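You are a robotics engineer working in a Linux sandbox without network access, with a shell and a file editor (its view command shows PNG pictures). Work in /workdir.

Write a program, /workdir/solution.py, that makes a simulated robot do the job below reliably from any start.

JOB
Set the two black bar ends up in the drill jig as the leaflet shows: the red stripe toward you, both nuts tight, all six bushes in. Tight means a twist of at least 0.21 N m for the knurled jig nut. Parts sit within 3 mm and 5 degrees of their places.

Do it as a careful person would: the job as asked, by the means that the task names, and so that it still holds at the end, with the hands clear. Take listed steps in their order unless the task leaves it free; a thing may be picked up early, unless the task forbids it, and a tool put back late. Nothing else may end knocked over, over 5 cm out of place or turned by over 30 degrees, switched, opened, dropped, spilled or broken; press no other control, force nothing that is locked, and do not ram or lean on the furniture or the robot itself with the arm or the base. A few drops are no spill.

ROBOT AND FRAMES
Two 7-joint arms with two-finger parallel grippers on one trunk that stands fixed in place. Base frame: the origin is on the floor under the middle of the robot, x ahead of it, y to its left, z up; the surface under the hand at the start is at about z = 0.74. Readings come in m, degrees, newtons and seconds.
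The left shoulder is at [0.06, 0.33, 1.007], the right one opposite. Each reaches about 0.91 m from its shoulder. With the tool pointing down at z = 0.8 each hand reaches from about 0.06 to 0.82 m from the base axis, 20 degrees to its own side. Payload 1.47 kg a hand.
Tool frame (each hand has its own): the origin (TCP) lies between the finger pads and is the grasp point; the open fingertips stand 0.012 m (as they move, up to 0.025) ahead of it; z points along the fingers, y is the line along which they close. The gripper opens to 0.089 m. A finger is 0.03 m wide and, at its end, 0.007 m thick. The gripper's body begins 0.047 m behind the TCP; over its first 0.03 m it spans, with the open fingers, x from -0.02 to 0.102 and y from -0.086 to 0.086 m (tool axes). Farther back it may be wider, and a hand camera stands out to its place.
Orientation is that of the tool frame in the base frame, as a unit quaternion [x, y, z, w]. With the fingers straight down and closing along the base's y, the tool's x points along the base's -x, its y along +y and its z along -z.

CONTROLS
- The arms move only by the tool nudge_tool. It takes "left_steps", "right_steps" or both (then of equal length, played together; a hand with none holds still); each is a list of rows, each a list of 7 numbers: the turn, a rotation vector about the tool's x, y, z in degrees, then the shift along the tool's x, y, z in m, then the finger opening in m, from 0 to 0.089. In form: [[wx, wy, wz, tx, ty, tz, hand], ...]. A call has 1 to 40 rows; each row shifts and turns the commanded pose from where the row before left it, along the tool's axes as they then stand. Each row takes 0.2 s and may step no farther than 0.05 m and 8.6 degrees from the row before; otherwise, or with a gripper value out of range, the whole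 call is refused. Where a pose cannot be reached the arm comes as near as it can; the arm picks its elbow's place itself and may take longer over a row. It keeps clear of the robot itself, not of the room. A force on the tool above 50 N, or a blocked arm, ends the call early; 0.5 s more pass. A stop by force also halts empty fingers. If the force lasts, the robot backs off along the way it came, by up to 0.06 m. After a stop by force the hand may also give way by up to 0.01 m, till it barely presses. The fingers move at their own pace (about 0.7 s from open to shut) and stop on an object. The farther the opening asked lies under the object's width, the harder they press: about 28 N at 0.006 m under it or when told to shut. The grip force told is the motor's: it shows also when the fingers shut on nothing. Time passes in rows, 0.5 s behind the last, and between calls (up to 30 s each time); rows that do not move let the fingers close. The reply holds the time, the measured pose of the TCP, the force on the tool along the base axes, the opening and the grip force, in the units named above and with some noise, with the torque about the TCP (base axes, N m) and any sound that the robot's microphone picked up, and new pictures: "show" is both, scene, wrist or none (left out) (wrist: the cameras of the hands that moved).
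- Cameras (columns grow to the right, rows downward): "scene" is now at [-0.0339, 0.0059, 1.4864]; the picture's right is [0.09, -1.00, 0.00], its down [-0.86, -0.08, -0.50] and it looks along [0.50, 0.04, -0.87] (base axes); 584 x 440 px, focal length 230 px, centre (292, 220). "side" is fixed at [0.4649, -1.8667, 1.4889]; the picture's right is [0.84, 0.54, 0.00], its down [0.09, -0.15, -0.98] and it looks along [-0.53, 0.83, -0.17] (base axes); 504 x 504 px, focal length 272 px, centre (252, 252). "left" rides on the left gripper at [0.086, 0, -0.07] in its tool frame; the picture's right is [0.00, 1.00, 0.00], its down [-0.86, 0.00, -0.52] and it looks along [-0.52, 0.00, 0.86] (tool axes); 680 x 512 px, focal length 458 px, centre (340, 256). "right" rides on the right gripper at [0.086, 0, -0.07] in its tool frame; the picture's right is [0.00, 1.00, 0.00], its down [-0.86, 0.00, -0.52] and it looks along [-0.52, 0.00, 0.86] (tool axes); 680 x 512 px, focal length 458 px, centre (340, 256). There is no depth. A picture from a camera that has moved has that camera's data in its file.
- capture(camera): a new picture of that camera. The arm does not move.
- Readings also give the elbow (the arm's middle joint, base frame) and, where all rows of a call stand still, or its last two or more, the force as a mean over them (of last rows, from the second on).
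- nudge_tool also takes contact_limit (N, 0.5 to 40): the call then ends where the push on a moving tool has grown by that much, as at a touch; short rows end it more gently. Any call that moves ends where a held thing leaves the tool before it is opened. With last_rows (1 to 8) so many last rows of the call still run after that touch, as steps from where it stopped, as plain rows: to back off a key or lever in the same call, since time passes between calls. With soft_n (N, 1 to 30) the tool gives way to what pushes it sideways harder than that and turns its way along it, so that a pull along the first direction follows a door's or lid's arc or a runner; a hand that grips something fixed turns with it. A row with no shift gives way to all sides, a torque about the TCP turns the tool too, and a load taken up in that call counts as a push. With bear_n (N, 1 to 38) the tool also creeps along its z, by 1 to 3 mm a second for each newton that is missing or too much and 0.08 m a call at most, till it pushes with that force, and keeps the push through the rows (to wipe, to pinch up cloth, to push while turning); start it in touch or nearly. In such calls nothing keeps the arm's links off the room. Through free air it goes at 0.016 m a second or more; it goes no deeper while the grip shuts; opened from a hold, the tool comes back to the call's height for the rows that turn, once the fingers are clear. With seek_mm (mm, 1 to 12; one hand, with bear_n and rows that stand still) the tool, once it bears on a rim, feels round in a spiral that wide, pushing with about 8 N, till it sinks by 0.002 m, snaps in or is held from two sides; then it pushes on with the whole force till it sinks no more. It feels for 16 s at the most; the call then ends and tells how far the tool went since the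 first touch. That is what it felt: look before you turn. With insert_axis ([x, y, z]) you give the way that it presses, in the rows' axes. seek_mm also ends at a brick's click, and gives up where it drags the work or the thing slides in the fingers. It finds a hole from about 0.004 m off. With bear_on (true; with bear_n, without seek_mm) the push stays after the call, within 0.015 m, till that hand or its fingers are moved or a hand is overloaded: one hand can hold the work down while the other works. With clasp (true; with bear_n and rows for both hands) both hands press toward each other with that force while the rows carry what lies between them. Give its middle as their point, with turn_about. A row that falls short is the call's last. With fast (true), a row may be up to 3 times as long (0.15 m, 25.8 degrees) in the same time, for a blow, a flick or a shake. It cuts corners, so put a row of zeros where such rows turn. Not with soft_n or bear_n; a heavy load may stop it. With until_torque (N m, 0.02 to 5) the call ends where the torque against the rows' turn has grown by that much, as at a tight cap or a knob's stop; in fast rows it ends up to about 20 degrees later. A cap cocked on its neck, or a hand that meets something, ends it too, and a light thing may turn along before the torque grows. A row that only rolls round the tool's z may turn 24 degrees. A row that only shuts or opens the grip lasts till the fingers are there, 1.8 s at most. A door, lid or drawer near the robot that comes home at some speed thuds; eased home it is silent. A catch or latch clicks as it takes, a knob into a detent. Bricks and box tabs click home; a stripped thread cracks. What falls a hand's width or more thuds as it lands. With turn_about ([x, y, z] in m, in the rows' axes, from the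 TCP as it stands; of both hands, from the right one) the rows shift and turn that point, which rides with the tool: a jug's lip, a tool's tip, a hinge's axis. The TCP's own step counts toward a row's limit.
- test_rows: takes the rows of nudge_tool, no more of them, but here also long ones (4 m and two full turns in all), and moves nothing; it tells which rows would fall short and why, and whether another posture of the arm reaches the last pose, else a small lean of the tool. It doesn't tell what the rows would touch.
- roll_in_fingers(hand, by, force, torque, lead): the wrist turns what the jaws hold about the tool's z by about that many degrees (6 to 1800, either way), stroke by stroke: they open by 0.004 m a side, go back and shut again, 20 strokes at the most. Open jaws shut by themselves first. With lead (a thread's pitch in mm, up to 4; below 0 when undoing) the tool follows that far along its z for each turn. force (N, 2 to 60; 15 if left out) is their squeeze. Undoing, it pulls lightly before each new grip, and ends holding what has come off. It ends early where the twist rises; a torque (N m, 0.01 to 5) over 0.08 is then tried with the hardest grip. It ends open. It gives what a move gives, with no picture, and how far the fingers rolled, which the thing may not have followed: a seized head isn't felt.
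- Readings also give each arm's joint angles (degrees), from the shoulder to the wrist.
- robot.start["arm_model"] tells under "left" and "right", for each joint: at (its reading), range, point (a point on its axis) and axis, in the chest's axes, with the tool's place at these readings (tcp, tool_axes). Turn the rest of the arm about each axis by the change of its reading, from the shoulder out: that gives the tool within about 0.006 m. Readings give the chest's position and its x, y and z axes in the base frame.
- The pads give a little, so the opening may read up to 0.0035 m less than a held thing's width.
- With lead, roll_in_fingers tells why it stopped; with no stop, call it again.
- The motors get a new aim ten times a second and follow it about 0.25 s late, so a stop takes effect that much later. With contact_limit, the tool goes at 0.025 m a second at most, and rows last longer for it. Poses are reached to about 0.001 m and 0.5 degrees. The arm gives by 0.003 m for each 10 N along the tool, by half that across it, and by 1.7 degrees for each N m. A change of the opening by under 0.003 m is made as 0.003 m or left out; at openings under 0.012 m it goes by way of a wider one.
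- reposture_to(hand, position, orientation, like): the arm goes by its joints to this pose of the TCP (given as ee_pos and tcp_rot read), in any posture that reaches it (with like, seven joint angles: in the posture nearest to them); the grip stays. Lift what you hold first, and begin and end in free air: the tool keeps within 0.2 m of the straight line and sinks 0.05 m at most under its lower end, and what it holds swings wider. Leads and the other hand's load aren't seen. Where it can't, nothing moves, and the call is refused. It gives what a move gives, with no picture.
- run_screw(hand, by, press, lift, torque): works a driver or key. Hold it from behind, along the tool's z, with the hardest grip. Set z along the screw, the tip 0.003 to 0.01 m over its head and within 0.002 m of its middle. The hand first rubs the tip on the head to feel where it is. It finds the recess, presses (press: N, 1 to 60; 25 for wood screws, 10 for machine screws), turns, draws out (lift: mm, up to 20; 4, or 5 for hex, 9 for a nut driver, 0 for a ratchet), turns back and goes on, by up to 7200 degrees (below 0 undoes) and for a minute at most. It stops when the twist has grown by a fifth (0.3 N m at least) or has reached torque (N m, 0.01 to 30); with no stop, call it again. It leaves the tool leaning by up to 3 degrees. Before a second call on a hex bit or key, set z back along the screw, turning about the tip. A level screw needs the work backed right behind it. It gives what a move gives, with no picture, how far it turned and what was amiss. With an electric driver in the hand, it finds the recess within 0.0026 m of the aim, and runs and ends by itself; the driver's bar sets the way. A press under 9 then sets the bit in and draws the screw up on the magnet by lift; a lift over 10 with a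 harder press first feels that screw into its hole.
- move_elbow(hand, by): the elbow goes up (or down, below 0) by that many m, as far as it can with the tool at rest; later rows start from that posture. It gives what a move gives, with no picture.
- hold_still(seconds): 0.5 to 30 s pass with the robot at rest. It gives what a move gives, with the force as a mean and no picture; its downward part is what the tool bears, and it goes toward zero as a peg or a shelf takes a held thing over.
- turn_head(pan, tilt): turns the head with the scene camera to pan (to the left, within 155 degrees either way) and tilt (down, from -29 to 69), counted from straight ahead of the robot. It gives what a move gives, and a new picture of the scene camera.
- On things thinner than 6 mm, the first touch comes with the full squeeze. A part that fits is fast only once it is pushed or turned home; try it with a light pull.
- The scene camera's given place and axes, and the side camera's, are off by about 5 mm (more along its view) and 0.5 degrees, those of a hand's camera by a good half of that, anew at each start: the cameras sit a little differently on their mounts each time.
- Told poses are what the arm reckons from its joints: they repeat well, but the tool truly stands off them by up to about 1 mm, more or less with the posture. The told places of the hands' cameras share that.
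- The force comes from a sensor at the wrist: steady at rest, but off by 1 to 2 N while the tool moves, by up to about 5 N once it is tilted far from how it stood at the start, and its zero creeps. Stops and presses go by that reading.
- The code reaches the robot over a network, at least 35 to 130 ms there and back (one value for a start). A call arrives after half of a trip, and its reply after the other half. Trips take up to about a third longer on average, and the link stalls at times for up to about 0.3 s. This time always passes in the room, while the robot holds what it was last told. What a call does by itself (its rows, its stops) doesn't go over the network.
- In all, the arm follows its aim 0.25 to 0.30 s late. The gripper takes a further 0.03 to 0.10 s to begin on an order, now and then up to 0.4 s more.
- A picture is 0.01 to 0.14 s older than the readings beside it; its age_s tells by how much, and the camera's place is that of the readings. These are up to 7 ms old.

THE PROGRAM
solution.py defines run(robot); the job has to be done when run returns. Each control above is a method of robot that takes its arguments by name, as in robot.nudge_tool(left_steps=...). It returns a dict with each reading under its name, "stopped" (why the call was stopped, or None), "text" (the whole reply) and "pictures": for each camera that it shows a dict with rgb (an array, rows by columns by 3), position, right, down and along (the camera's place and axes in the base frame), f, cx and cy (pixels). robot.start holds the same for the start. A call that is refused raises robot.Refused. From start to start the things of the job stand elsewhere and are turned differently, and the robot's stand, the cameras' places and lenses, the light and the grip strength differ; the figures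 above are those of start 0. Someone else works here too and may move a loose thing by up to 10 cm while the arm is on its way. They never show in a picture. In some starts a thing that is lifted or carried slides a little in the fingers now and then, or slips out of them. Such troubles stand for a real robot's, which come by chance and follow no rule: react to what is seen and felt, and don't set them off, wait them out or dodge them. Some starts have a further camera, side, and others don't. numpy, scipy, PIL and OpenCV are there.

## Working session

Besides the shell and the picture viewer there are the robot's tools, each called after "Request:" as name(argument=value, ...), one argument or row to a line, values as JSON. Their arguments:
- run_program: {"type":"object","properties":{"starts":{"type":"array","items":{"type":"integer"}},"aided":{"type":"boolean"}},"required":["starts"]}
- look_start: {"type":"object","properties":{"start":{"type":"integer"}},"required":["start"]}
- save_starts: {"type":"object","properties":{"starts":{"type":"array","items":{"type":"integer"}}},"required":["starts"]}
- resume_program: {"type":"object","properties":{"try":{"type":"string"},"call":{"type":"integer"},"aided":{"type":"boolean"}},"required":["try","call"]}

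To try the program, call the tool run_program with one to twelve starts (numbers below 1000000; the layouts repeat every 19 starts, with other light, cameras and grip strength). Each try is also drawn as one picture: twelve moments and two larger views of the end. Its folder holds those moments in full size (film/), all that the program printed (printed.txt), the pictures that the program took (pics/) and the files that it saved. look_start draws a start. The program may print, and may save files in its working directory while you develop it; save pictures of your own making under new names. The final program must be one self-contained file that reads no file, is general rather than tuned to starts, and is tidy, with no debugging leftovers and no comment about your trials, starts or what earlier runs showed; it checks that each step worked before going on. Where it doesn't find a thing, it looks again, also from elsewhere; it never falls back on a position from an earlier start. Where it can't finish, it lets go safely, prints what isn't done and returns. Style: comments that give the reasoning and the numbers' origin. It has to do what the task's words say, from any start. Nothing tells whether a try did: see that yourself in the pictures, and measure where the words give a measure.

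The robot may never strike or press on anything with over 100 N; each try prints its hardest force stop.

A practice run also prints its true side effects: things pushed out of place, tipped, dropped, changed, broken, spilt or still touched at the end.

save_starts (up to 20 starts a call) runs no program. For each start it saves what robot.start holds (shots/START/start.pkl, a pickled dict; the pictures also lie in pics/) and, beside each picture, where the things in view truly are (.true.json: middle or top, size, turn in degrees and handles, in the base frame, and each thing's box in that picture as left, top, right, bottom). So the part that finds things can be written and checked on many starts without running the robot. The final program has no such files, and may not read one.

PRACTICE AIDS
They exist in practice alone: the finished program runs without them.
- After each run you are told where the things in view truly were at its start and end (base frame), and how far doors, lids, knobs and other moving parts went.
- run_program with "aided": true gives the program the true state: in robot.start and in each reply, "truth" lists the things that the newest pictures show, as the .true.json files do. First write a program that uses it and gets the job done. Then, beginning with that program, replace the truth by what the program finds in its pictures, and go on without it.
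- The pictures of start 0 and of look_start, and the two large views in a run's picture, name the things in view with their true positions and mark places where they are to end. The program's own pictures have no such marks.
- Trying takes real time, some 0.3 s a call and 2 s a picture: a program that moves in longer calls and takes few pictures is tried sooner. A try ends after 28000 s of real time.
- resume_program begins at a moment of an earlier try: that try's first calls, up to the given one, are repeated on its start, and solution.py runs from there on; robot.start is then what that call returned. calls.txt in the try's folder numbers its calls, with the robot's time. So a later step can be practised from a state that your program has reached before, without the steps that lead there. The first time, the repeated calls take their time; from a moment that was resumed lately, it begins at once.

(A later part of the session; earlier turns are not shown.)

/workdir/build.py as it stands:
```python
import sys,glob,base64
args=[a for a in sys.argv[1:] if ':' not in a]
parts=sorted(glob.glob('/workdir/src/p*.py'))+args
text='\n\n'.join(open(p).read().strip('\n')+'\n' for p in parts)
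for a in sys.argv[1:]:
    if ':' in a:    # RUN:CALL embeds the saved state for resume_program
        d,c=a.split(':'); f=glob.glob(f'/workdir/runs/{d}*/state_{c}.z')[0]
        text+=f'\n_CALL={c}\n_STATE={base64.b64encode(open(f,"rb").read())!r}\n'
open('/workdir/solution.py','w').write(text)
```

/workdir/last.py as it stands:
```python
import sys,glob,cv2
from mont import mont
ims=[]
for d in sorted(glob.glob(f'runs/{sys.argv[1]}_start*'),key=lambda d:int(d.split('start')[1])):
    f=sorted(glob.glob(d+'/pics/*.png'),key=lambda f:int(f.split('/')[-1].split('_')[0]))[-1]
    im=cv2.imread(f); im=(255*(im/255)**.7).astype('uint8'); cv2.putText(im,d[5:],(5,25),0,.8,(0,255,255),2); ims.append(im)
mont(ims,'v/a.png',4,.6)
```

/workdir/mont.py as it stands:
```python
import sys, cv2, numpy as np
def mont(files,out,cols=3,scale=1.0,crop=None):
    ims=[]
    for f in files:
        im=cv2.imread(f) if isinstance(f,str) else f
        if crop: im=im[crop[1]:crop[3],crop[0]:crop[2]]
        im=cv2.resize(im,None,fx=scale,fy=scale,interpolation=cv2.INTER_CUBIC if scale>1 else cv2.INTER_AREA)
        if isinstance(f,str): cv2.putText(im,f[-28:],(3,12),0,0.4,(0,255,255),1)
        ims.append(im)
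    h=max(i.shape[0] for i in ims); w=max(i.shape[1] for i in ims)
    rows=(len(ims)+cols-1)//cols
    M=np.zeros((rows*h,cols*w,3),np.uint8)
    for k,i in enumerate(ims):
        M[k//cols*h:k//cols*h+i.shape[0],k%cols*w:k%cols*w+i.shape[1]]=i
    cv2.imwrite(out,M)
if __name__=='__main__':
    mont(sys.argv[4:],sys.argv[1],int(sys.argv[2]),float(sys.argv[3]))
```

```bash
cd /workdir && python3 build.py && cp solution.py final_v11.py && rm -rf src_v11 && cp -r src src_v11 && python3 -c "import solution" && wc -l solution.py && python3 last.py 038
```

```text
1951 solution.py
```

Request:
run_program(
  starts=[119,127,129,130,131,132,133,134,135,136,137,138],
)

```text
start 119: the program ran to its end; ended at 1403 s after 584 calls; force stops 0; side effects: none; picture: runs/042_start119/film.png
truly, at the start (base frame, m): jig bridge plate middle [0.341, 0.123, 0.746], turned -92.0 degrees; jig spigot middle [0.261, 0.19, 0.77], turned -93.0 degrees; jig saddle middle [0.327, -0.016, 0.754], turned -9.0 degrees; black bar end middle [0.376, 0.368, 0.763], turned -65.0 degrees; jig sleeve middle [0.471, 0.209, 0.757], turned 116.0 degrees; thick washer middle [0.264, 0.245, 0.772], turned -93.0 degrees; large drill bush middle [0.256, 0.06, 0.762], turned -93.0 degrees; jig spigot middle [0.248, -0.11, 0.77], turned -93.0 degrees; jig saddle middle [0.595, 0.02, 0.754], turned -57.0 degrees; black bar end middle [0.492, -0.163, 0.763], turned -142.0 degrees; jig sleeve middle [0.291, -0.229, 0.757], turned 84.0 degrees; thick washer middle [0.246, -0.165, 0.772], turned -93.0 degrees; large drill bush middle [0.254, 0.02, 0.762], turned -93.0 degrees; knurled jig nut middle [0.504, 0.295, 0.748], turned 97.0 degrees; knurled jig nut middle [0.341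, -0.076, 0.748], turned 113.0 degrees; wooden spindle middle [0.34, -0.29, 0.776], turned -90.0 degrees
truly, at the end (base frame, m): jig bridge plate middle [0.472, 0.061, 0.801], turned -90.0 degrees; jig spigot middle [0.42, 0.095, 0.768], turned -60.0 degrees; jig saddle middle [0.472, 0.025, 0.766], turned 90.0 degrees; black bar end middle [0.476, 0.095, 0.794], turned 0.0 degrees; large drill bush middle [0.454, 0.096, 0.807], turned -135.0 degrees; jig spigot middle [0.42, 0.025, 0.768], turned -91.0 degrees; jig saddle middle [0.472, 0.095, 0.766], turned -90.0 degrees; black bar end middle [0.476, 0.025, 0.794], turned 0.0 degrees; jig sleeve middle [0.472, -0.022, 0.777], turned 96.0 degrees; thick washer middle [0.472, -0.022, 0.809], turned -90.0 degrees; large drill bush middle [0.453, 0.026, 0.807], turned -135.0 degrees; middle drill bush middle [0.472, 0.026, 0.807], turned -135.0 degrees; small drill bush middle [0.49, 0.026, 0.807], turned -135.0 degrees; knurled jig nut middle [0.472, 0.142, 0.82], turned 69.0 degrees; knurled jig nut middle [0.472, -0.022, 0.82], turned 139.0 degrees; wooden spindle middle [0.34, -0.355, 0.776], turned -90.0 degrees
Trying to put in the left sleeve: the sleeve has left the fingers.

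start 127: the program ran to its end; ended at 1399 s after 591 calls; force stops 0; side effects: none; picture: runs/042_start127/film.png
truly, at the start (base frame, m): jig bridge plate middle [0.396, -0.01, 0.746], turned -82.0 degrees; jig spigot middle [0.31, 0.219, 0.77], turned -95.0 degrees; jig saddle middle [0.454, 0.206, 0.754], turned 171.0 degrees; black bar end middle [0.465, 0.327, 0.763], turned -121.0 degrees; jig sleeve middle [0.552, 0.262, 0.757], turned -85.0 degrees; thick washer middle [0.315, 0.274, 0.772], turned -95.0 degrees; jig spigot middle [0.287, -0.08, 0.77], turned -95.0 degrees; jig saddle middle [0.613, -0.083, 0.754], turned 131.0 degrees; black bar end middle [0.459, -0.204, 0.763], turned 14.0 degrees; jig sleeve middle [0.628, -0.198, 0.757], turned 108.0 degrees; thick washer middle [0.282, -0.135, 0.772], turned -95.0 degrees; knurled jig nut middle [0.623, 0.074, 0.748], turned -29.0 degrees; knurled jig nut middle [0.503, -0.107, 0.748], turned 42.0 degrees; jig parts block middle [0.298, 0.07, 0.757], turned -95.0 degrees; wooden spindle middle [0.39, -0.29, 0.776], turned -90.0 degrees; stripped bar end middle [0.536, -0.284, 0.761], turned -180.0 degrees
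truly, at the end (base frame, m): jig bridge plate middle [0.522, 0.06, 0.801], turned -90.0 degrees; jig spigot middle [0.47, 0.095, 0.768], turned -135.0 degrees; jig saddle middle [0.522, 0.095, 0.766], turned 90.0 degrees; black bar end middle [0.526, 0.095, 0.794], turned 0.0 degrees; middle drill bush middle [0.522, 0.095, 0.807], turned -135.0 degrees; small drill bush middle [0.54, 0.095, 0.807], turned -135.0 degrees; jig spigot middle [0.47, 0.025, 0.768], turned -75.0 degrees; jig saddle middle [0.522, 0.025, 0.766], turned 90.0 degrees; black bar end middle [0.526, 0.025, 0.794], turned 0.0 degrees; jig sleeve middle [0.522, -0.022, 0.777], turned 127.0 degrees; thick washer middle [0.522, -0.022, 0.809], turned -90.0 degrees; large drill bush middle [0.504, 0.025, 0.807], turned -134.0 degrees; middle drill bush middle [0.522, 0.025, 0.807], turned -135.0 degrees; small drill bush middle [0.54, 0.025, 0.807], turned -134.0 degrees; knurled jig nut middle [0.522, 0.142, 0.82], turned -33.0 degrees; knurled jig nut middle [0.522, -0.022, 0.82], turned 86.0 degrees
Trying to put in the right saddle: the saddle has left the fingers.
Trying to put in the right nut: the nut has left the fingers.

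start 129: the program ran to its end; ended at 1261 s after 525 calls; force stops 0; side effects: none; picture: runs/042_start129/film.png
truly, at the start (base frame, m): jig bridge plate middle [0.447, 0.073, 0.746], turned -91.0 degrees; jig spigot middle [0.349, 0.244, 0.77], turned -92.0 degrees; jig saddle middle [0.53, 0.268, 0.754], turned 102.0 degrees; black bar end middle [0.552, 0.347, 0.763], turned -170.0 degrees; jig sleeve middle [0.687, 0.128, 0.757], turned -57.0 degrees; thick washer middle [0.35, 0.299, 0.772], turned -92.0 degrees; large drill bush middle [0.346, 0.114, 0.762], turned -92.0 degrees; middle drill bush middle [0.347, 0.154, 0.762], turned -92.0 degrees; small drill bush middle [0.348, 0.194, 0.762], turned -92.0 degrees; jig spigot middle [0.341, -0.055, 0.77], turned -92.0 degrees; jig saddle middle [0.379, -0.221, 0.754], turned -2.0 degrees; black bar end middle [0.476, -0.151, 0.763], turned 7.0 degrees; jig sleeve middle [0.443, -0.095, 0.757], turned 27.0 degrees; large drill bush middle [0.344, 0.074, 0.762], turned -92.0 degrees; middle drill bush middle [0.343, 0.034, 0.762], turned -92.0 degrees; small drill bush middle [0.342, -0.006, 0.762], turned -92.0 degrees
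truly, at the end (base frame, m): jig bridge plate middle [0.572, 0.06, 0.801], turned -90.0 degrees; jig spigot middle [0.52, 0.095, 0.768], turned -166.0 degrees; jig saddle middle [0.572, 0.095, 0.766], turned 90.0 degrees; black bar end middle [0.576, 0.095, 0.794], turned 0.0 degrees; jig sleeve middle [0.572, 0.142, 0.777], turned -27.0 degrees; thick washer middle [0.572, 0.142, 0.809], turned -150.0 degrees; large drill bush middle [0.554, 0.095, 0.807], turned -135.0 degrees; middle drill bush middle [0.572, 0.095, 0.807], turned -135.0 degrees; small drill bush middle [0.59, 0.095, 0.807], turned -135.0 degrees; jig spigot middle [0.52, 0.025, 0.768], turned -60.0 degrees; jig saddle middle [0.572, 0.025, 0.766], turned 90.0 degrees; black bar end middle [0.576, 0.025, 0.794], turned 0.0 degrees; jig sleeve middle [0.572, -0.022, 0.777], turned 65.0 degrees; thick washer middle [0.572, -0.022, 0.809], turned -74.0 degrees; large drill bush middle [0.555, 0.025, 0.807], turned -135.0 degrees; middle drill bush middle [0.573, 0.025, 0.807], turned -135.0 degrees

start 130: the program ran to its end; ended at 1242 s after 524 calls; force stops 0; side effects: none; picture: runs/042_start130/film.png
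truly, at the start (base frame, m): jig bridge plate middle [0.434, 0.045, 0.746], turned 84.0 degrees; jig spigot middle [0.353, 0.254, 0.77], turned -90.0 degrees; jig saddle middle [0.482, 0.403, 0.754], turned 10.0 degrees; black bar end middle [0.507, 0.249, 0.763], turned 163.0 degrees; jig sleeve middle [0.71, 0.251, 0.757], turned -109.0 degrees; thick washer middle [0.353, 0.309, 0.772], turned -90.0 degrees; large drill bush middle [0.354, 0.124, 0.762], turned -90.0 degrees; middle drill bush middle [0.354, 0.164, 0.762], turned -90.0 degrees; small drill bush middle [0.353, 0.204, 0.762], turned -90.0 degrees; jig spigot middle [0.355, -0.046, 0.77], turned -90.0 degrees; jig saddle middle [0.662, 0.162, 0.754], turned 180.0 degrees; black bar end middle [0.537, -0.128, 0.763], turned -2.0 degrees; jig sleeve middle [0.389, -0.212, 0.757], turned -103.0 degrees; thick washer middle [0.356, -0.101, 0.772], turned -90.0 degrees; large drill bush middle [0.354, 0.084, 0.762], turned -90.0 degrees; middle drill bush middle [0.355, 0.044, 0.762], turned -90.0 degrees
truly, at the end (base frame, m): jig bridge plate middle [0.572, 0.06, 0.801], turned -90.0 degrees; jig spigot middle [0.52, 0.095, 0.768], turned -120.0 degrees; jig saddle middle [0.572, 0.095, 0.766], turned -90.0 degrees; black bar end middle [0.576, 0.095, 0.794], turned 0.0 degrees; thick washer middle [0.572, 0.142, 0.809], turned -104.0 degrees; large drill bush middle [0.554, 0.095, 0.807], turned -135.0 degrees; middle drill bush middle [0.572, 0.095, 0.807], turned -135.0 degrees; small drill bush middle [0.589, 0.095, 0.807], turned -135.0 degrees; jig spigot middle [0.52, 0.025, 0.768], turned -58.0 degrees; jig saddle middle [0.572, 0.025, 0.766], turned -90.0 degrees; black bar end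 middle [0.576, 0.025, 0.794], turned 0.0 degrees; jig sleeve middle [0.572, -0.022, 0.777], turned -47.0 degrees; thick washer middle [0.572, -0.022, 0.809], turned -75.0 degrees; large drill bush middle [0.554, 0.025, 0.807], turned -135.0 degrees; middle drill bush middle [0.572, 0.025, 0.807], turned -135.0 degrees; small drill bush middle [0.59, 0.025, 0.807], turned -135.0 degrees
Trying to put in the left sleeve: the sleeve isn't where it was.

start 131: the program ran to its end; ended at 1567 s after 651 calls; force stops 0; side effects: none; picture: runs/042_start131/film.png
truly, at the start (base frame, m): jig bridge plate middle [0.364, 0.149, 0.746], turned -90.0 degrees; jig saddle middle [0.386, 0.383, 0.754], turned -159.0 degrees; black bar end middle [0.561, 0.344, 0.763], turned -15.0 degrees; jig sleeve middle [0.364, -0.088, 0.757], turned 162.0 degrees; jig spigot middle [0.286, -0.069, 0.77], turned -92.0 degrees; jig saddle middle [0.534, -0.007, 0.754], turned -1.0 degrees; black bar end middle [0.485, -0.072, 0.763], turned -10.0 degrees; jig sleeve middle [0.516, 0.253, 0.757], turned 87.0 degrees; knurled jig nut middle [0.52, 0.472, 0.748], turned -25.0 degrees; knurled jig nut middle [0.63, 0.144, 0.748], turned 150.0 degrees; wooden spindle middle [0.39, -0.24, 0.776], turned -90.0 degrees; jig parts block middle [0.292, 0.081, 0.757], turned -92.0 degrees; wooden spindle middle [0.39, -0.305, 0.776], turned -90.0 degrees; masking cap middle [0.315, -0.264, 0.748], turned -90.0 degrees; stripped bar end middle [0.536, -0.234, 0.761], turned -180.0 degrees; masking cap middle [0.315, -0.33, 0.748], turned -90.0 degrees
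truly, at the end (base frame, m): jig bridge plate middle [0.522, 0.111, 0.801], turned -90.0 degrees; jig spigot middle [0.47, 0.145, 0.768], turned -135.0 degrees; jig saddle middle [0.522, 0.145, 0.766], turned 90.0 degrees; black bar end middle [0.526, 0.145, 0.794], turned 0.0 degrees; jig sleeve middle [0.522, 0.028, 0.777], turned -165.0 degrees; large drill bush middle [0.504, 0.146, 0.807], turned -155.0 degrees; middle drill bush middle [0.523, 0.145, 0.807], turned -45.0 degrees; small drill bush middle [0.54, 0.146, 0.807], turned -135.0 degrees; jig spigot middle [0.47, 0.075, 0.768], turned -60.0 degrees; jig saddle middle [0.522, 0.075, 0.766], turned -90.0 degrees; black bar end middle [0.526, 0.075, 0.794], turned 0.0 degrees; thick washer middle [0.522, 0.028, 0.809], turned -75.0 degrees; large drill bush middle [0.504, 0.075, 0.807], turned -45.0 degrees; middle drill bush middle [0.522, 0.076, 0.807], turned -135.0 degrees; small drill bush middle [0.54, 0.076, 0.807], turned -135.0 degrees; knurled jig nut middle [0.522, 0.028, 0.82], turned -171.0 degrees
Trying to put in the right bar end: the bar end has left the fingers.
Trying to put in the left large bush: the large bush has left the fingers.

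start 132: the program ran to its end; ended at 1296 s after 522 calls; force stops 0; side effects: none; picture: runs/042_start132/film.png
truly, at the start (base frame, m): jig bridge plate middle [0.357, 0.062, 0.746], turned -92.0 degrees; jig spigot middle [0.289, 0.255, 0.77], turned -90.0 degrees; jig saddle middle [0.418, 0.422, 0.754], turned 104.0 degrees; black bar end middle [0.545, 0.411, 0.763], turned -125.0 degrees; jig sleeve middle [0.448, 0.319, 0.757], turned 129.0 degrees; thick washer middle [0.29, 0.31, 0.772], turned -90.0 degrees; large drill bush middle [0.288, 0.125, 0.762], turned -90.0 degrees; jig spigot middle [0.287, -0.045, 0.77], turned -90.0 degrees; jig saddle middle [0.614, -0.094, 0.754], turned -166.0 degrees; black bar end middle [0.521, -0.101, 0.763], turned 77.0 degrees; jig sleeve middle [0.435, -0.057, 0.757], turned 71.0 degrees; thick washer middle [0.287, -0.1, 0.772], turned -90.0 degrees; large drill bush middle [0.288, 0.085, 0.762], turned -90.0 degrees; knurled jig nut middle [0.319, 0.382, 0.748], turned 138.0 degrees; knurled jig nut middle [0.616, 0.118, 0.748], turned -38.0 degrees; jig parts block middle [0.288, 0.105, 0.757], turned -90.0 degrees
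truly, at the end (base frame, m): jig bridge plate middle [0.522, 0.109, 0.801], turned -90.0 degrees; jig spigot middle [0.47, 0.145, 0.768], turned -166.0 degrees; black bar end middle [0.526, 0.145, 0.794], turned 0.0 degrees; middle drill bush middle [0.523, 0.145, 0.807], turned -45.0 degrees; small drill bush middle [0.54, 0.145, 0.807], turned -135.0 degrees; jig spigot middle [0.47, 0.075, 0.768], turned -89.0 degrees; jig saddle middle [0.522, 0.075, 0.766], turned -90.0 degrees; black bar end middle [0.526, 0.075, 0.794], turned 0.0 degrees; jig sleeve middle [0.522, 0.028, 0.777], turned 89.0 degrees; thick washer middle [0.522, 0.028, 0.809], turned -76.0 degrees; large drill bush middle [0.504, 0.074, 0.807], turned -135.0 degrees; middle drill bush middle [0.523, 0.074, 0.807], turned -135.0 degrees; small drill bush middle [0.54, 0.075, 0.807], turned -135.0 degrees; knurled jig nut middle [0.522, 0.192, 0.82], turned 103.0 degrees; knurled jig nut middle [0.522, 0.028, 0.82], turned -57.0 degrees; masking plug middle [0.315, -0.411, 0.758], turned -90.0 degrees

start 133: the program ran to its end; ended at 1260 s after 533 calls; force stops 0; side effects: none; picture: runs/042_start133/film.png
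truly, at the start (base frame, m): jig bridge plate middle [0.351, 0.14, 0.746], turned -101.0 degrees; jig spigot middle [0.245, 0.175, 0.77], turned -87.0 degrees; jig saddle middle [0.569, 0.058, 0.754], turned 132.0 degrees; black bar end middle [0.473, 0.349, 0.763], turned 163.0 degrees; jig sleeve middle [0.52, 0.27, 0.757], turned -100.0 degrees; thick washer middle [0.242, 0.23, 0.772], turned -87.0 degrees; large drill bush middle [0.251, 0.045, 0.762], turned -87.0 degrees; middle drill bush middle [0.249, 0.085, 0.762], turned -87.0 degrees; jig spigot middle [0.26, -0.125, 0.77], turned -87.0 degrees; jig saddle middle [0.509, -0.048, 0.754], turned -167.0 degrees; black bar end middle [0.425, -0.118, 0.763], turned -3.0 degrees; jig sleeve middle [0.295, 0.277, 0.757], turned 162.0 degrees; thick washer middle [0.263, -0.18, 0.772], turned -87.0 degrees; large drill bush middle [0.254, 0.005, 0.762], turned -87.0 degrees; middle drill bush middle [0.256, -0.035, 0.762], turned -87.0 degrees; knurled jig nut middle [0.334, 0.417, 0.748], turned -76.0 degrees
truly, at the end (base frame, m): jig bridge plate middle [0.472, 0.111, 0.801], turned -90.0 degrees; jig spigot middle [0.42, 0.145, 0.768], turned -121.0 degrees; jig saddle middle [0.472, 0.145, 0.766], turned 90.0 degrees; black bar end middle [0.476, 0.145, 0.794], turned 0.0 degrees; jig sleeve middle [0.472, 0.028, 0.777], turned -116.0 degrees; large drill bush middle [0.455, 0.146, 0.807], turned -45.0 degrees; middle drill bush middle [0.472, 0.146, 0.807], turned -45.0 degrees; small drill bush middle [0.491, 0.146, 0.807], turned -135.0 degrees; jig spigot middle [0.42, 0.075, 0.768], turned -60.0 degrees; jig saddle middle [0.472, 0.075, 0.766], turned -90.0 degrees; black bar end middle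 [0.475, 0.075, 0.794], turned 0.0 degrees; thick washer middle [0.472, 0.028, 0.809], turned -75.0 degrees; large drill bush middle [0.455, 0.076, 0.807], turned -45.0 degrees; small drill bush middle [0.491, 0.076, 0.807], turned -45.0 degrees; knurled jig nut middle [0.472, 0.192, 0.82], turned -104.0 degrees; knurled jig nut middle [0.472, 0.028, 0.82], turned 51.0 degrees

start 134: the program ran to its end; ended at 1211 s after 525 calls; force stops 0; side effects: none; picture: runs/042_start134/film.png
truly, at the start (base frame, m): jig bridge plate middle [0.339, 0.088, 0.746], turned -87.0 degrees; jig spigot middle [0.266, 0.274, 0.77], turned -96.0 degrees; jig saddle middle [0.571, 0.064, 0.754], turned -120.0 degrees; black bar end middle [0.491, 0.427, 0.763], turned 20.0 degrees; jig sleeve middle [0.374, 0.349, 0.757], turned 151.0 degrees; thick washer middle [0.271, 0.329, 0.772], turned -96.0 degrees; jig spigot middle [0.237, -0.024, 0.77], turned -96.0 degrees; jig saddle middle [0.331, -0.108, 0.754], turned 63.0 degrees; black bar end middle [0.478, -0.093, 0.763], turned 2.0 degrees; jig sleeve middle [0.458, -0.011, 0.757], turned -145.0 degrees; thick washer middle [0.231, -0.079, 0.772], turned -96.0 degrees; knurled jig nut middle [0.365, 0.284, 0.748], turned -74.0 degrees; knurled jig nut middle [0.302, -0.189, 0.748], turned 82.0 degrees; wooden spindle middle [0.34, -0.24, 0.776], turned -90.0 degrees; jig parts block middle [0.251, 0.125, 0.757], turned -96.0 degrees; stripped bar end middle [0.486, -0.234, 0.761], turned -180.0 degrees
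truly, at the end (base frame, m): jig bridge plate middle [0.472, 0.111, 0.801], turned -90.0 degrees; jig spigot middle [0.42, 0.145, 0.768], turned -165.0 degrees; jig saddle middle [0.472, 0.145, 0.766], turned -90.0 degrees; black bar end middle [0.476, 0.145, 0.794], turned 0.0 degrees; jig sleeve middle [0.472, 0.192, 0.777], turned -161.0 degrees; jig spigot middle [0.42, 0.075, 0.768], turned -75.0 degrees; jig saddle middle [0.472, 0.075, 0.766], turned 90.0 degrees; black bar end middle [0.476, 0.075, 0.794], turned 0.0 degrees; knurled jig nut middle [0.472, 0.192, 0.82], turned -83.0 degrees; knurled jig nut middle [0.472, 0.028, 0.82], turned 94.0 degrees; masking plug middle [0.265, -0.411, 0.758], turned -90.0 degrees; masking plug middle [0.265, -0.457, 0.758], turned -90.0 degrees; wooden spindle middle [0.34, -0.305, 0.776], turned -90.0 degrees; plug block middle [0.265, -0.48, 0.748], turned -90.0 degrees; masking collar middle [0.34, -0.447, 0.744], turned -90.0 degrees; masking collar middle [0.34, -0.381, 0.744], turned -90.0 degrees

start 135: the program ran to its end; ended at 1251 s after 532 calls; force stops 0; side effects: none; picture: runs/042_start135/film.png
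truly, at the start (base frame, m): jig bridge plate middle [0.431, 0.17, 0.746], turned -103.0 degrees; jig spigot middle [0.337, 0.363, 0.77], turned -89.0 degrees; jig saddle middle [0.441, 0.343, 0.754], turned 170.0 degrees; black bar end middle [0.607, 0.403, 0.763], turned 65.0 degrees; jig sleeve middle [0.684, 0.138, 0.757], turned -60.0 degrees; thick washer middle [0.336, 0.418, 0.772], turned -89.0 degrees; jig spigot middle [0.34, 0.063, 0.77], turned -89.0 degrees; jig saddle middle [0.607, 0.012, 0.754], turned -18.0 degrees; black bar end middle [0.541, -0.068, 0.763], turned 0.0 degrees; jig sleeve middle [0.382, -0.085, 0.757], turned -49.0 degrees; thick washer middle [0.34, 0.008, 0.772], turned -89.0 degrees; middle drill bush middle [0.339, 0.153, 0.762], turned -89.0 degrees; small drill bush middle [0.339, 0.113, 0.762], turned -89.0 degrees; knurled jig nut middle [0.415, 0.413, 0.748], turned 170.0 degrees; knurled jig nut middle [0.442, 0.027, 0.748], turned -51.0 degrees; wooden spindle middle [0.44, -0.19, 0.776], turned -90.0 degrees
truly, at the end (base frame, m): jig bridge plate middle [0.572, 0.16, 0.801], turned -90.0 degrees; jig spigot middle [0.52, 0.195, 0.768], turned -120.0 degrees; jig saddle middle [0.572, 0.195, 0.766], turned 90.0 degrees; black bar end middle [0.576, 0.195, 0.794], turned 0.0 degrees; large drill bush middle [0.554, 0.195, 0.807], turned -135.0 degrees; middle drill bush middle [0.572, 0.195, 0.807], turned -45.0 degrees; small drill bush middle [0.59, 0.195, 0.807], turned -135.0 degrees; jig spigot middle [0.52, 0.125, 0.768], turned -75.0 degrees; jig saddle middle [0.572, 0.125, 0.766], turned -90.0 degrees; black bar end middle [0.576, 0.125, 0.794], turned 0.0 degrees; jig sleeve middle [0.572, 0.078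, 0.777], turned -4.0 degrees; thick washer middle [0.572, 0.078, 0.809], turned -75.0 degrees; large drill bush middle [0.554, 0.125, 0.807], turned -45.0 degrees; middle drill bush middle [0.572, 0.125, 0.807], turned -45.0 degrees; small drill bush middle [0.59, 0.125, 0.807], turned -45.0 degrees; knurled jig nut middle [0.572, 0.078, 0.82], turned -43.0 degrees

start 136: the program ran to its end; ended at 1845 s after 756 calls; force stops 0; side effects: none; picture: runs/042_start136/film.png
truly, at the start (base frame, m): jig bridge plate middle [0.392, 0.112, 0.746], turned -90.0 degrees; jig spigot middle [0.314, 0.248, 0.77], turned -89.0 degrees; jig saddle middle [0.507, 0.269, 0.754], turned -132.0 degrees; black bar end middle [0.429, 0.415, 0.763], turned -20.0 degrees; jig sleeve middle [0.535, -0.028, 0.757], turned 137.0 degrees; thick washer middle [0.313, 0.303, 0.772], turned -89.0 degrees; large drill bush middle [0.316, 0.118, 0.762], turned -89.0 degrees; jig spigot middle [0.319, -0.052, 0.77], turned -89.0 degrees; jig saddle middle [0.614, -0.008, 0.754], turned -163.0 degrees; black bar end middle [0.542, -0.124, 0.763], turned 37.0 degrees; jig sleeve middle [0.28, -0.148, 0.757], turned 0.0 degrees; thick washer middle [0.319, -0.107, 0.772], turned -89.0 degrees; large drill bush middle [0.316, 0.078, 0.762], turned -89.0 degrees; middle drill bush middle [0.317, 0.038, 0.762], turned -89.0 degrees; small drill bush middle [0.318, -0.002, 0.762], turned -89.0 degrees; knurled jig nut middle [0.569, 0.257, 0.748], turned 63.0 degrees
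truly, at the end (base frame, m): jig bridge plate middle [0.522, 0.11, 0.801], turned -90.0 degrees; jig spigot middle [0.47, 0.145, 0.768], turned -135.0 degrees; jig saddle middle [0.522, 0.145, 0.766], turned -90.0 degrees; black bar end middle [0.526, 0.145, 0.794], turned 0.0 degrees; large drill bush middle [0.504, 0.145, 0.807], turned -135.0 degrees; middle drill bush middle [0.522, 0.145, 0.807], turned -136.0 degrees; small drill bush middle [0.54, 0.145, 0.807], turned 37.0 degrees; jig spigot middle [0.47, 0.075, 0.768], turned -60.0 degrees; jig saddle middle [0.522, 0.075, 0.766], turned -90.0 degrees; black bar end middle [0.526, 0.075, 0.794], turned 0.0 degrees; jig sleeve middle [0.523, 0.028, 0.777], turned -30.0 degrees; thick washer middle [0.522, 0.028, 0.809], turned -75.0 degrees; large drill bush middle [0.504, 0.075, 0.807], turned -46.0 degrees; middle drill bush middle [0.522, 0.075, 0.807], turned -135.0 degrees; small drill bush middle [0.54, 0.075, 0.807], turned -45.0 degrees; knurled jig nut middle [0.522, 0.192, 0.82], turned 58.0 degrees
Trying to put in the left saddle: the saddle isn't where it was.
Trying to put in the bridge plate: the bridge plate has left the fingers.
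Trying to put in the left small bush: the small bush has left the fingers.
Trying to put in the left middle bush: the middle bush has left the fingers.

start 137: the program ran to its end; ended at 1680 s after 687 calls; force stops 0; side effects: none; picture: runs/042_start137/film.png
truly, at the start (base frame, m): jig bridge plate middle [0.341, 0.104, 0.746], turned -94.0 degrees; jig spigot middle [0.264, 0.228, 0.77], turned -90.0 degrees; jig saddle middle [0.572, 0.174, 0.754], turned 58.0 degrees; black bar end middle [0.515, 0.37, 0.763], turned 13.0 degrees; jig sleeve middle [0.568, 0.12, 0.757], turned 14.0 degrees; thick washer middle [0.263, 0.283, 0.772], turned -90.0 degrees; large drill bush middle [0.265, 0.098, 0.762], turned -90.0 degrees; middle drill bush middle [0.264, 0.138, 0.762], turned -90.0 degrees; small drill bush middle [0.264, 0.178, 0.762], turned -90.0 degrees; jig spigot middle [0.266, -0.072, 0.77], turned -90.0 degrees; jig saddle middle [0.567, 0.008, 0.754], turned -103.0 degrees; black bar end middle [0.402, -0.107, 0.763], turned -167.0 degrees; jig sleeve middle [0.445, -0.036, 0.757], turned 135.0 degrees; thick washer middle [0.266, -0.127, 0.772], turned -90.0 degrees; large drill bush middle [0.265, 0.058, 0.762], turned -90.0 degrees; middle drill bush middle [0.265, 0.018, 0.762], turned -90.0 degrees
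truly, at the end (base frame, m): jig bridge plate middle [0.472, 0.111, 0.801], turned -90.0 degrees; jig spigot middle [0.42, 0.145, 0.768], turned -135.0 degrees; jig saddle middle [0.472, 0.145, 0.766], turned -90.0 degrees; black bar end middle [0.476, 0.145, 0.794], turned 0.0 degrees; thick washer middle [0.472, 0.192, 0.809], turned -105.0 degrees; large drill bush middle [0.455, 0.146, 0.807], turned -135.0 degrees; middle drill bush middle [0.473, 0.145, 0.807], turned -45.0 degrees; jig spigot middle [0.42, 0.075, 0.768], turned -59.0 degrees; jig saddle middle [0.472, 0.075, 0.766], turned -90.0 degrees; black bar end middle [0.476, 0.075, 0.794], turned 0.0 degrees; jig sleeve middle [0.472, 0.028, 0.777], turned 165.0 degrees; thick washer middle [0.472, 0.028, 0.809], turned -90.0 degrees; large drill bush middle [0.455, 0.076, 0.807], turned -135.0 degrees; middle drill bush middle [0.472, 0.075, 0.807], turned -135.0 degrees; small drill bush middle [0.491, 0.075, 0.807], turned -135.0 degrees; knurled jig nut middle [0.472, 0.192, 0.82], turned 51.0 degrees
Trying to put in the left saddle: the saddle has left the fingers.
Trying to put in the left saddle: the saddle has left the fingers.
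Trying to put in the left saddle: the saddle isn't where it was.

start 138: the program ran to its end; ended at 1293 s after 553 calls; force stops 0; side effects: none; picture: runs/042_start138/film.png
truly, at the start (base frame, m): jig bridge plate middle [0.341, 0.123, 0.746], turned -92.0 degrees; jig spigot middle [0.261, 0.19, 0.77], turned -93.0 degrees; jig saddle middle [0.327, -0.016, 0.754], turned -9.0 degrees; black bar end middle [0.376, 0.368, 0.763], turned -65.0 degrees; jig sleeve middle [0.472, 0.208, 0.757], turned 116.0 degrees; thick washer middle [0.264, 0.245, 0.772], turned -93.0 degrees; jig saddle middle [0.595, 0.02, 0.754], turned -57.0 degrees; black bar end middle [0.492, -0.163, 0.763], turned -142.0 degrees; knurled jig nut middle [0.504, 0.294, 0.748], turned 97.0 degrees; knurled jig nut middle [0.341, -0.076, 0.748], turned 113.0 degrees; jig parts block middle [0.255, 0.04, 0.757], turned -93.0 degrees; wooden spindle middle [0.34, -0.29, 0.776], turned -90.0 degrees; stripped bar end middle [0.486, -0.284, 0.761], turned -180.0 degrees; wooden spindle middle [0.34, -0.355, 0.776], turned -90.0 degrees
truly, at the end (base frame, m): jig bridge plate middle [0.472, 0.059, 0.801], turned -90.0 degrees; jig spigot middle [0.42, 0.095, 0.768], turned -104.0 degrees; jig saddle middle [0.472, 0.025, 0.766], turned 90.0 degrees; black bar end middle [0.476, 0.095, 0.794], turned 0.0 degrees; thick washer middle [0.472, 0.142, 0.809], turned -104.0 degrees; jig spigot middle [0.42, 0.025, 0.768], turned -90.0 degrees; jig saddle middle [0.472, 0.095, 0.766], turned -90.0 degrees; black bar end middle [0.476, 0.025, 0.794], turned 0.0 degrees; jig sleeve middle [0.472, -0.022, 0.777], turned 121.0 degrees; thick washer middle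 [0.472, -0.022, 0.809], turned -90.0 degrees; middle drill bush middle [0.473, 0.024, 0.807], turned -135.0 degrees; small drill bush middle [0.491, 0.025, 0.807], turned -135.0 degrees; knurled jig nut middle [0.472, -0.022, 0.82], turned 140.0 degrees; wooden spindle middle [0.34, -0.355, 0.776], turned -90.0 degrees; masking plug middle [0.265, -0.461, 0.758], turned -90.0 degrees; wooden spindle middle [0.34, -0.29, 0.776], turned -90.0 degrees
Trying to put in the right sleeve: the sleeve isn't where it was.
```

```bash
cd /workdir && cmp solution.py final_v11.py && echo same && python3 last.py 042 && wc -l solution.py && ls runs/042
```

```text
same
1951 solution.pyls: cannot access 'runs/042': No such file or directory
```

```bash
cd /workdir && cat last.py; ls; ls runs | tail -20; ls -la v/a.png
```

```text
import sys,glob,cv2
from mont import mont
ims=[]
for d in sorted(glob.glob(f'runs/{sys.argv[1]}_start*'),key=lambda d:int(d.split('start')[1])):
    f=sorted(glob.glob(d+'/pics/*.png'),key=lambda f:int(f.split('/')[-1].split('_')[0]))[-1]
    im=cv2.imread(f); im=(255*(im/255)**.7).astype('uint8'); cv2.putText(im,d[5:],(5,25),0,.8,(0,255,255),2); ims.append(im)
mont(ims,'v/a.png',4,.6)
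base.py
build.py
cal003.pkl
d_collect.py
d_log.py
d_servo.py
dev.py
e_drift.py
e_drop.py
e_hem.py
e_peck.py
e_press.py
e_res.py
e_roll.py
e_show.py
e_slip.py
e_yaw.py
ed.py
final_v10.py
final_v11.py
final_v6.py
final_v7.py
final_v8.py
final_v9.py
geo.py
kin.py
last.py
lib.py
m_arm.py
m_grip.py
m_jig.py
m_parts.py
mc1.txt
mc_bar.txt
mont.py
o1.txt
o2.txt
o3.txt
o4.txt
o5.txt
pics
runs
shots
solution.py
src
src_v1
src_v10
src_v11
src_v2
src_v3
src_v4
src_v5
src_v6
src_v6b
src_v7
src_v7b
src_v8
src_v9
st
start0
t1.py
t10.py
t11.py
t12.py
t13.py
t14.py
t15.py
t16.py
t17.py
t18.py
t19.py
t2.py
t20.py
t21.py
t22.py
t23.py
t24.py
t25.py
t26.py
t27.py
t28.py
t29.py
t3.py
t30.py
t31.py
t32.py
t33.py
t34.py
t35.py
t36.py
t37.py
t38.py
t39.py
t4.py
t40.py
t41.py
t42.py
t43.py
t44.py
t45.py
t46.py
t47.py
t48.py
t49.py
t5.py
t50.py
t51.py
t52.py
t6.py
t7.py
t8.py
t9.py
t_arm.py
t_col.py
t_find.py
t_lay.py
t_room.py
t_stats.py
v
038_start124
038_start125
038_start126
038_start127
038_start128
039_start127
040_start122
041_start122
042_start119
042_start127
042_start129
042_start130
042_start131
042_start132
042_start133
042_start134
042_start135
042_start136
042_start137
042_start138
-rw-r--r-- 1 agent agent 2015414 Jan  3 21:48 v/a.png
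```

View /workdir/v/a.png

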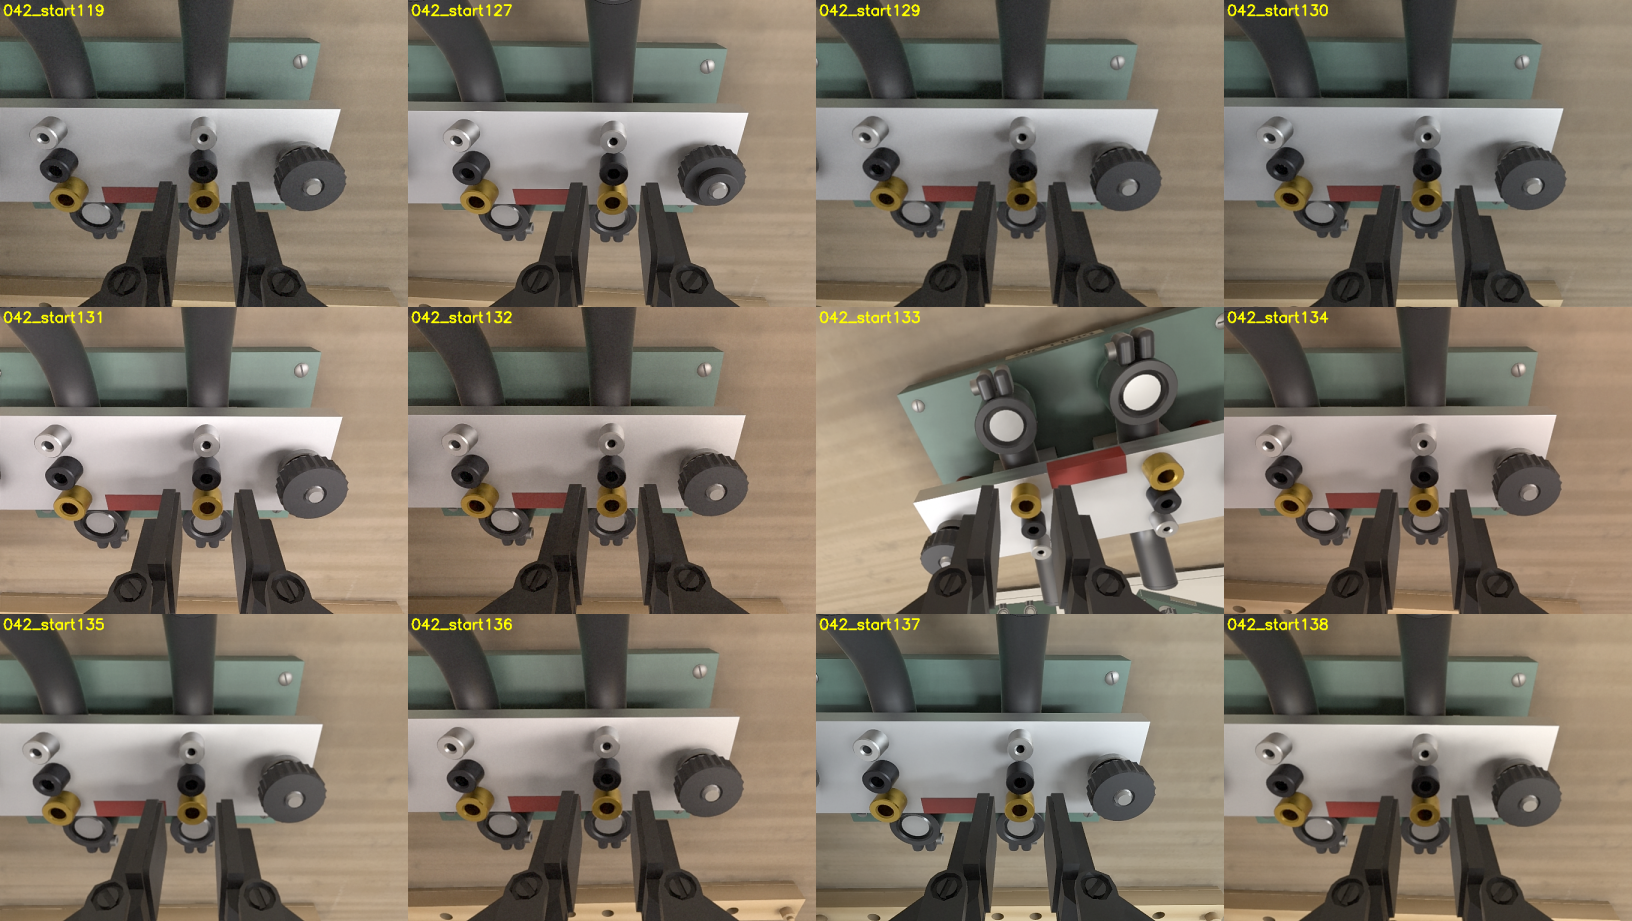

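```bash
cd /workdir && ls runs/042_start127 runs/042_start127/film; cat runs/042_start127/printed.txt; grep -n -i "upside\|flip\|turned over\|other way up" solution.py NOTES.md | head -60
```

```text
runs/042_start127:
calls.txt
film
film.png
pics
printed.txt
solution.py

runs/042_start127/film:
00_0s.png
01_37s.png
02_87s.png
03_148s.png
04_206s.png
05_318s.png
06_439s.png
07_605s.png
08_786s.png
09_1058s.png
10_1245s.png
11_1399s.png
Trying to put in the right saddle: the saddle has left the fingers.
Trying to put in the right nut: the nut has left the fingers.
solution.py:1069:    """Taken with the hand leant one way and set down with it leant the other, a part is turned over.
solution.py:1637:        for _ in range(5):              # one that is upside down takes up to four moves to stand up
solution.py:1730:        One that is upside down gains by any move.  The target is over the jig, unless one is given.
```

```bash
cd /workdir; wc -l src/*.py
```

```text
   92 src/p0_head.py
  102 src/p1_arm.py
  251 src/p2_shapes.py
  134 src/p3_view.py
  160 src/p4_fit.py
  257 src/p5_rig.py
  297 src/p6_parts.py
  285 src/p7_bench.py
  357 src/p8_job.py
 1935 total
```

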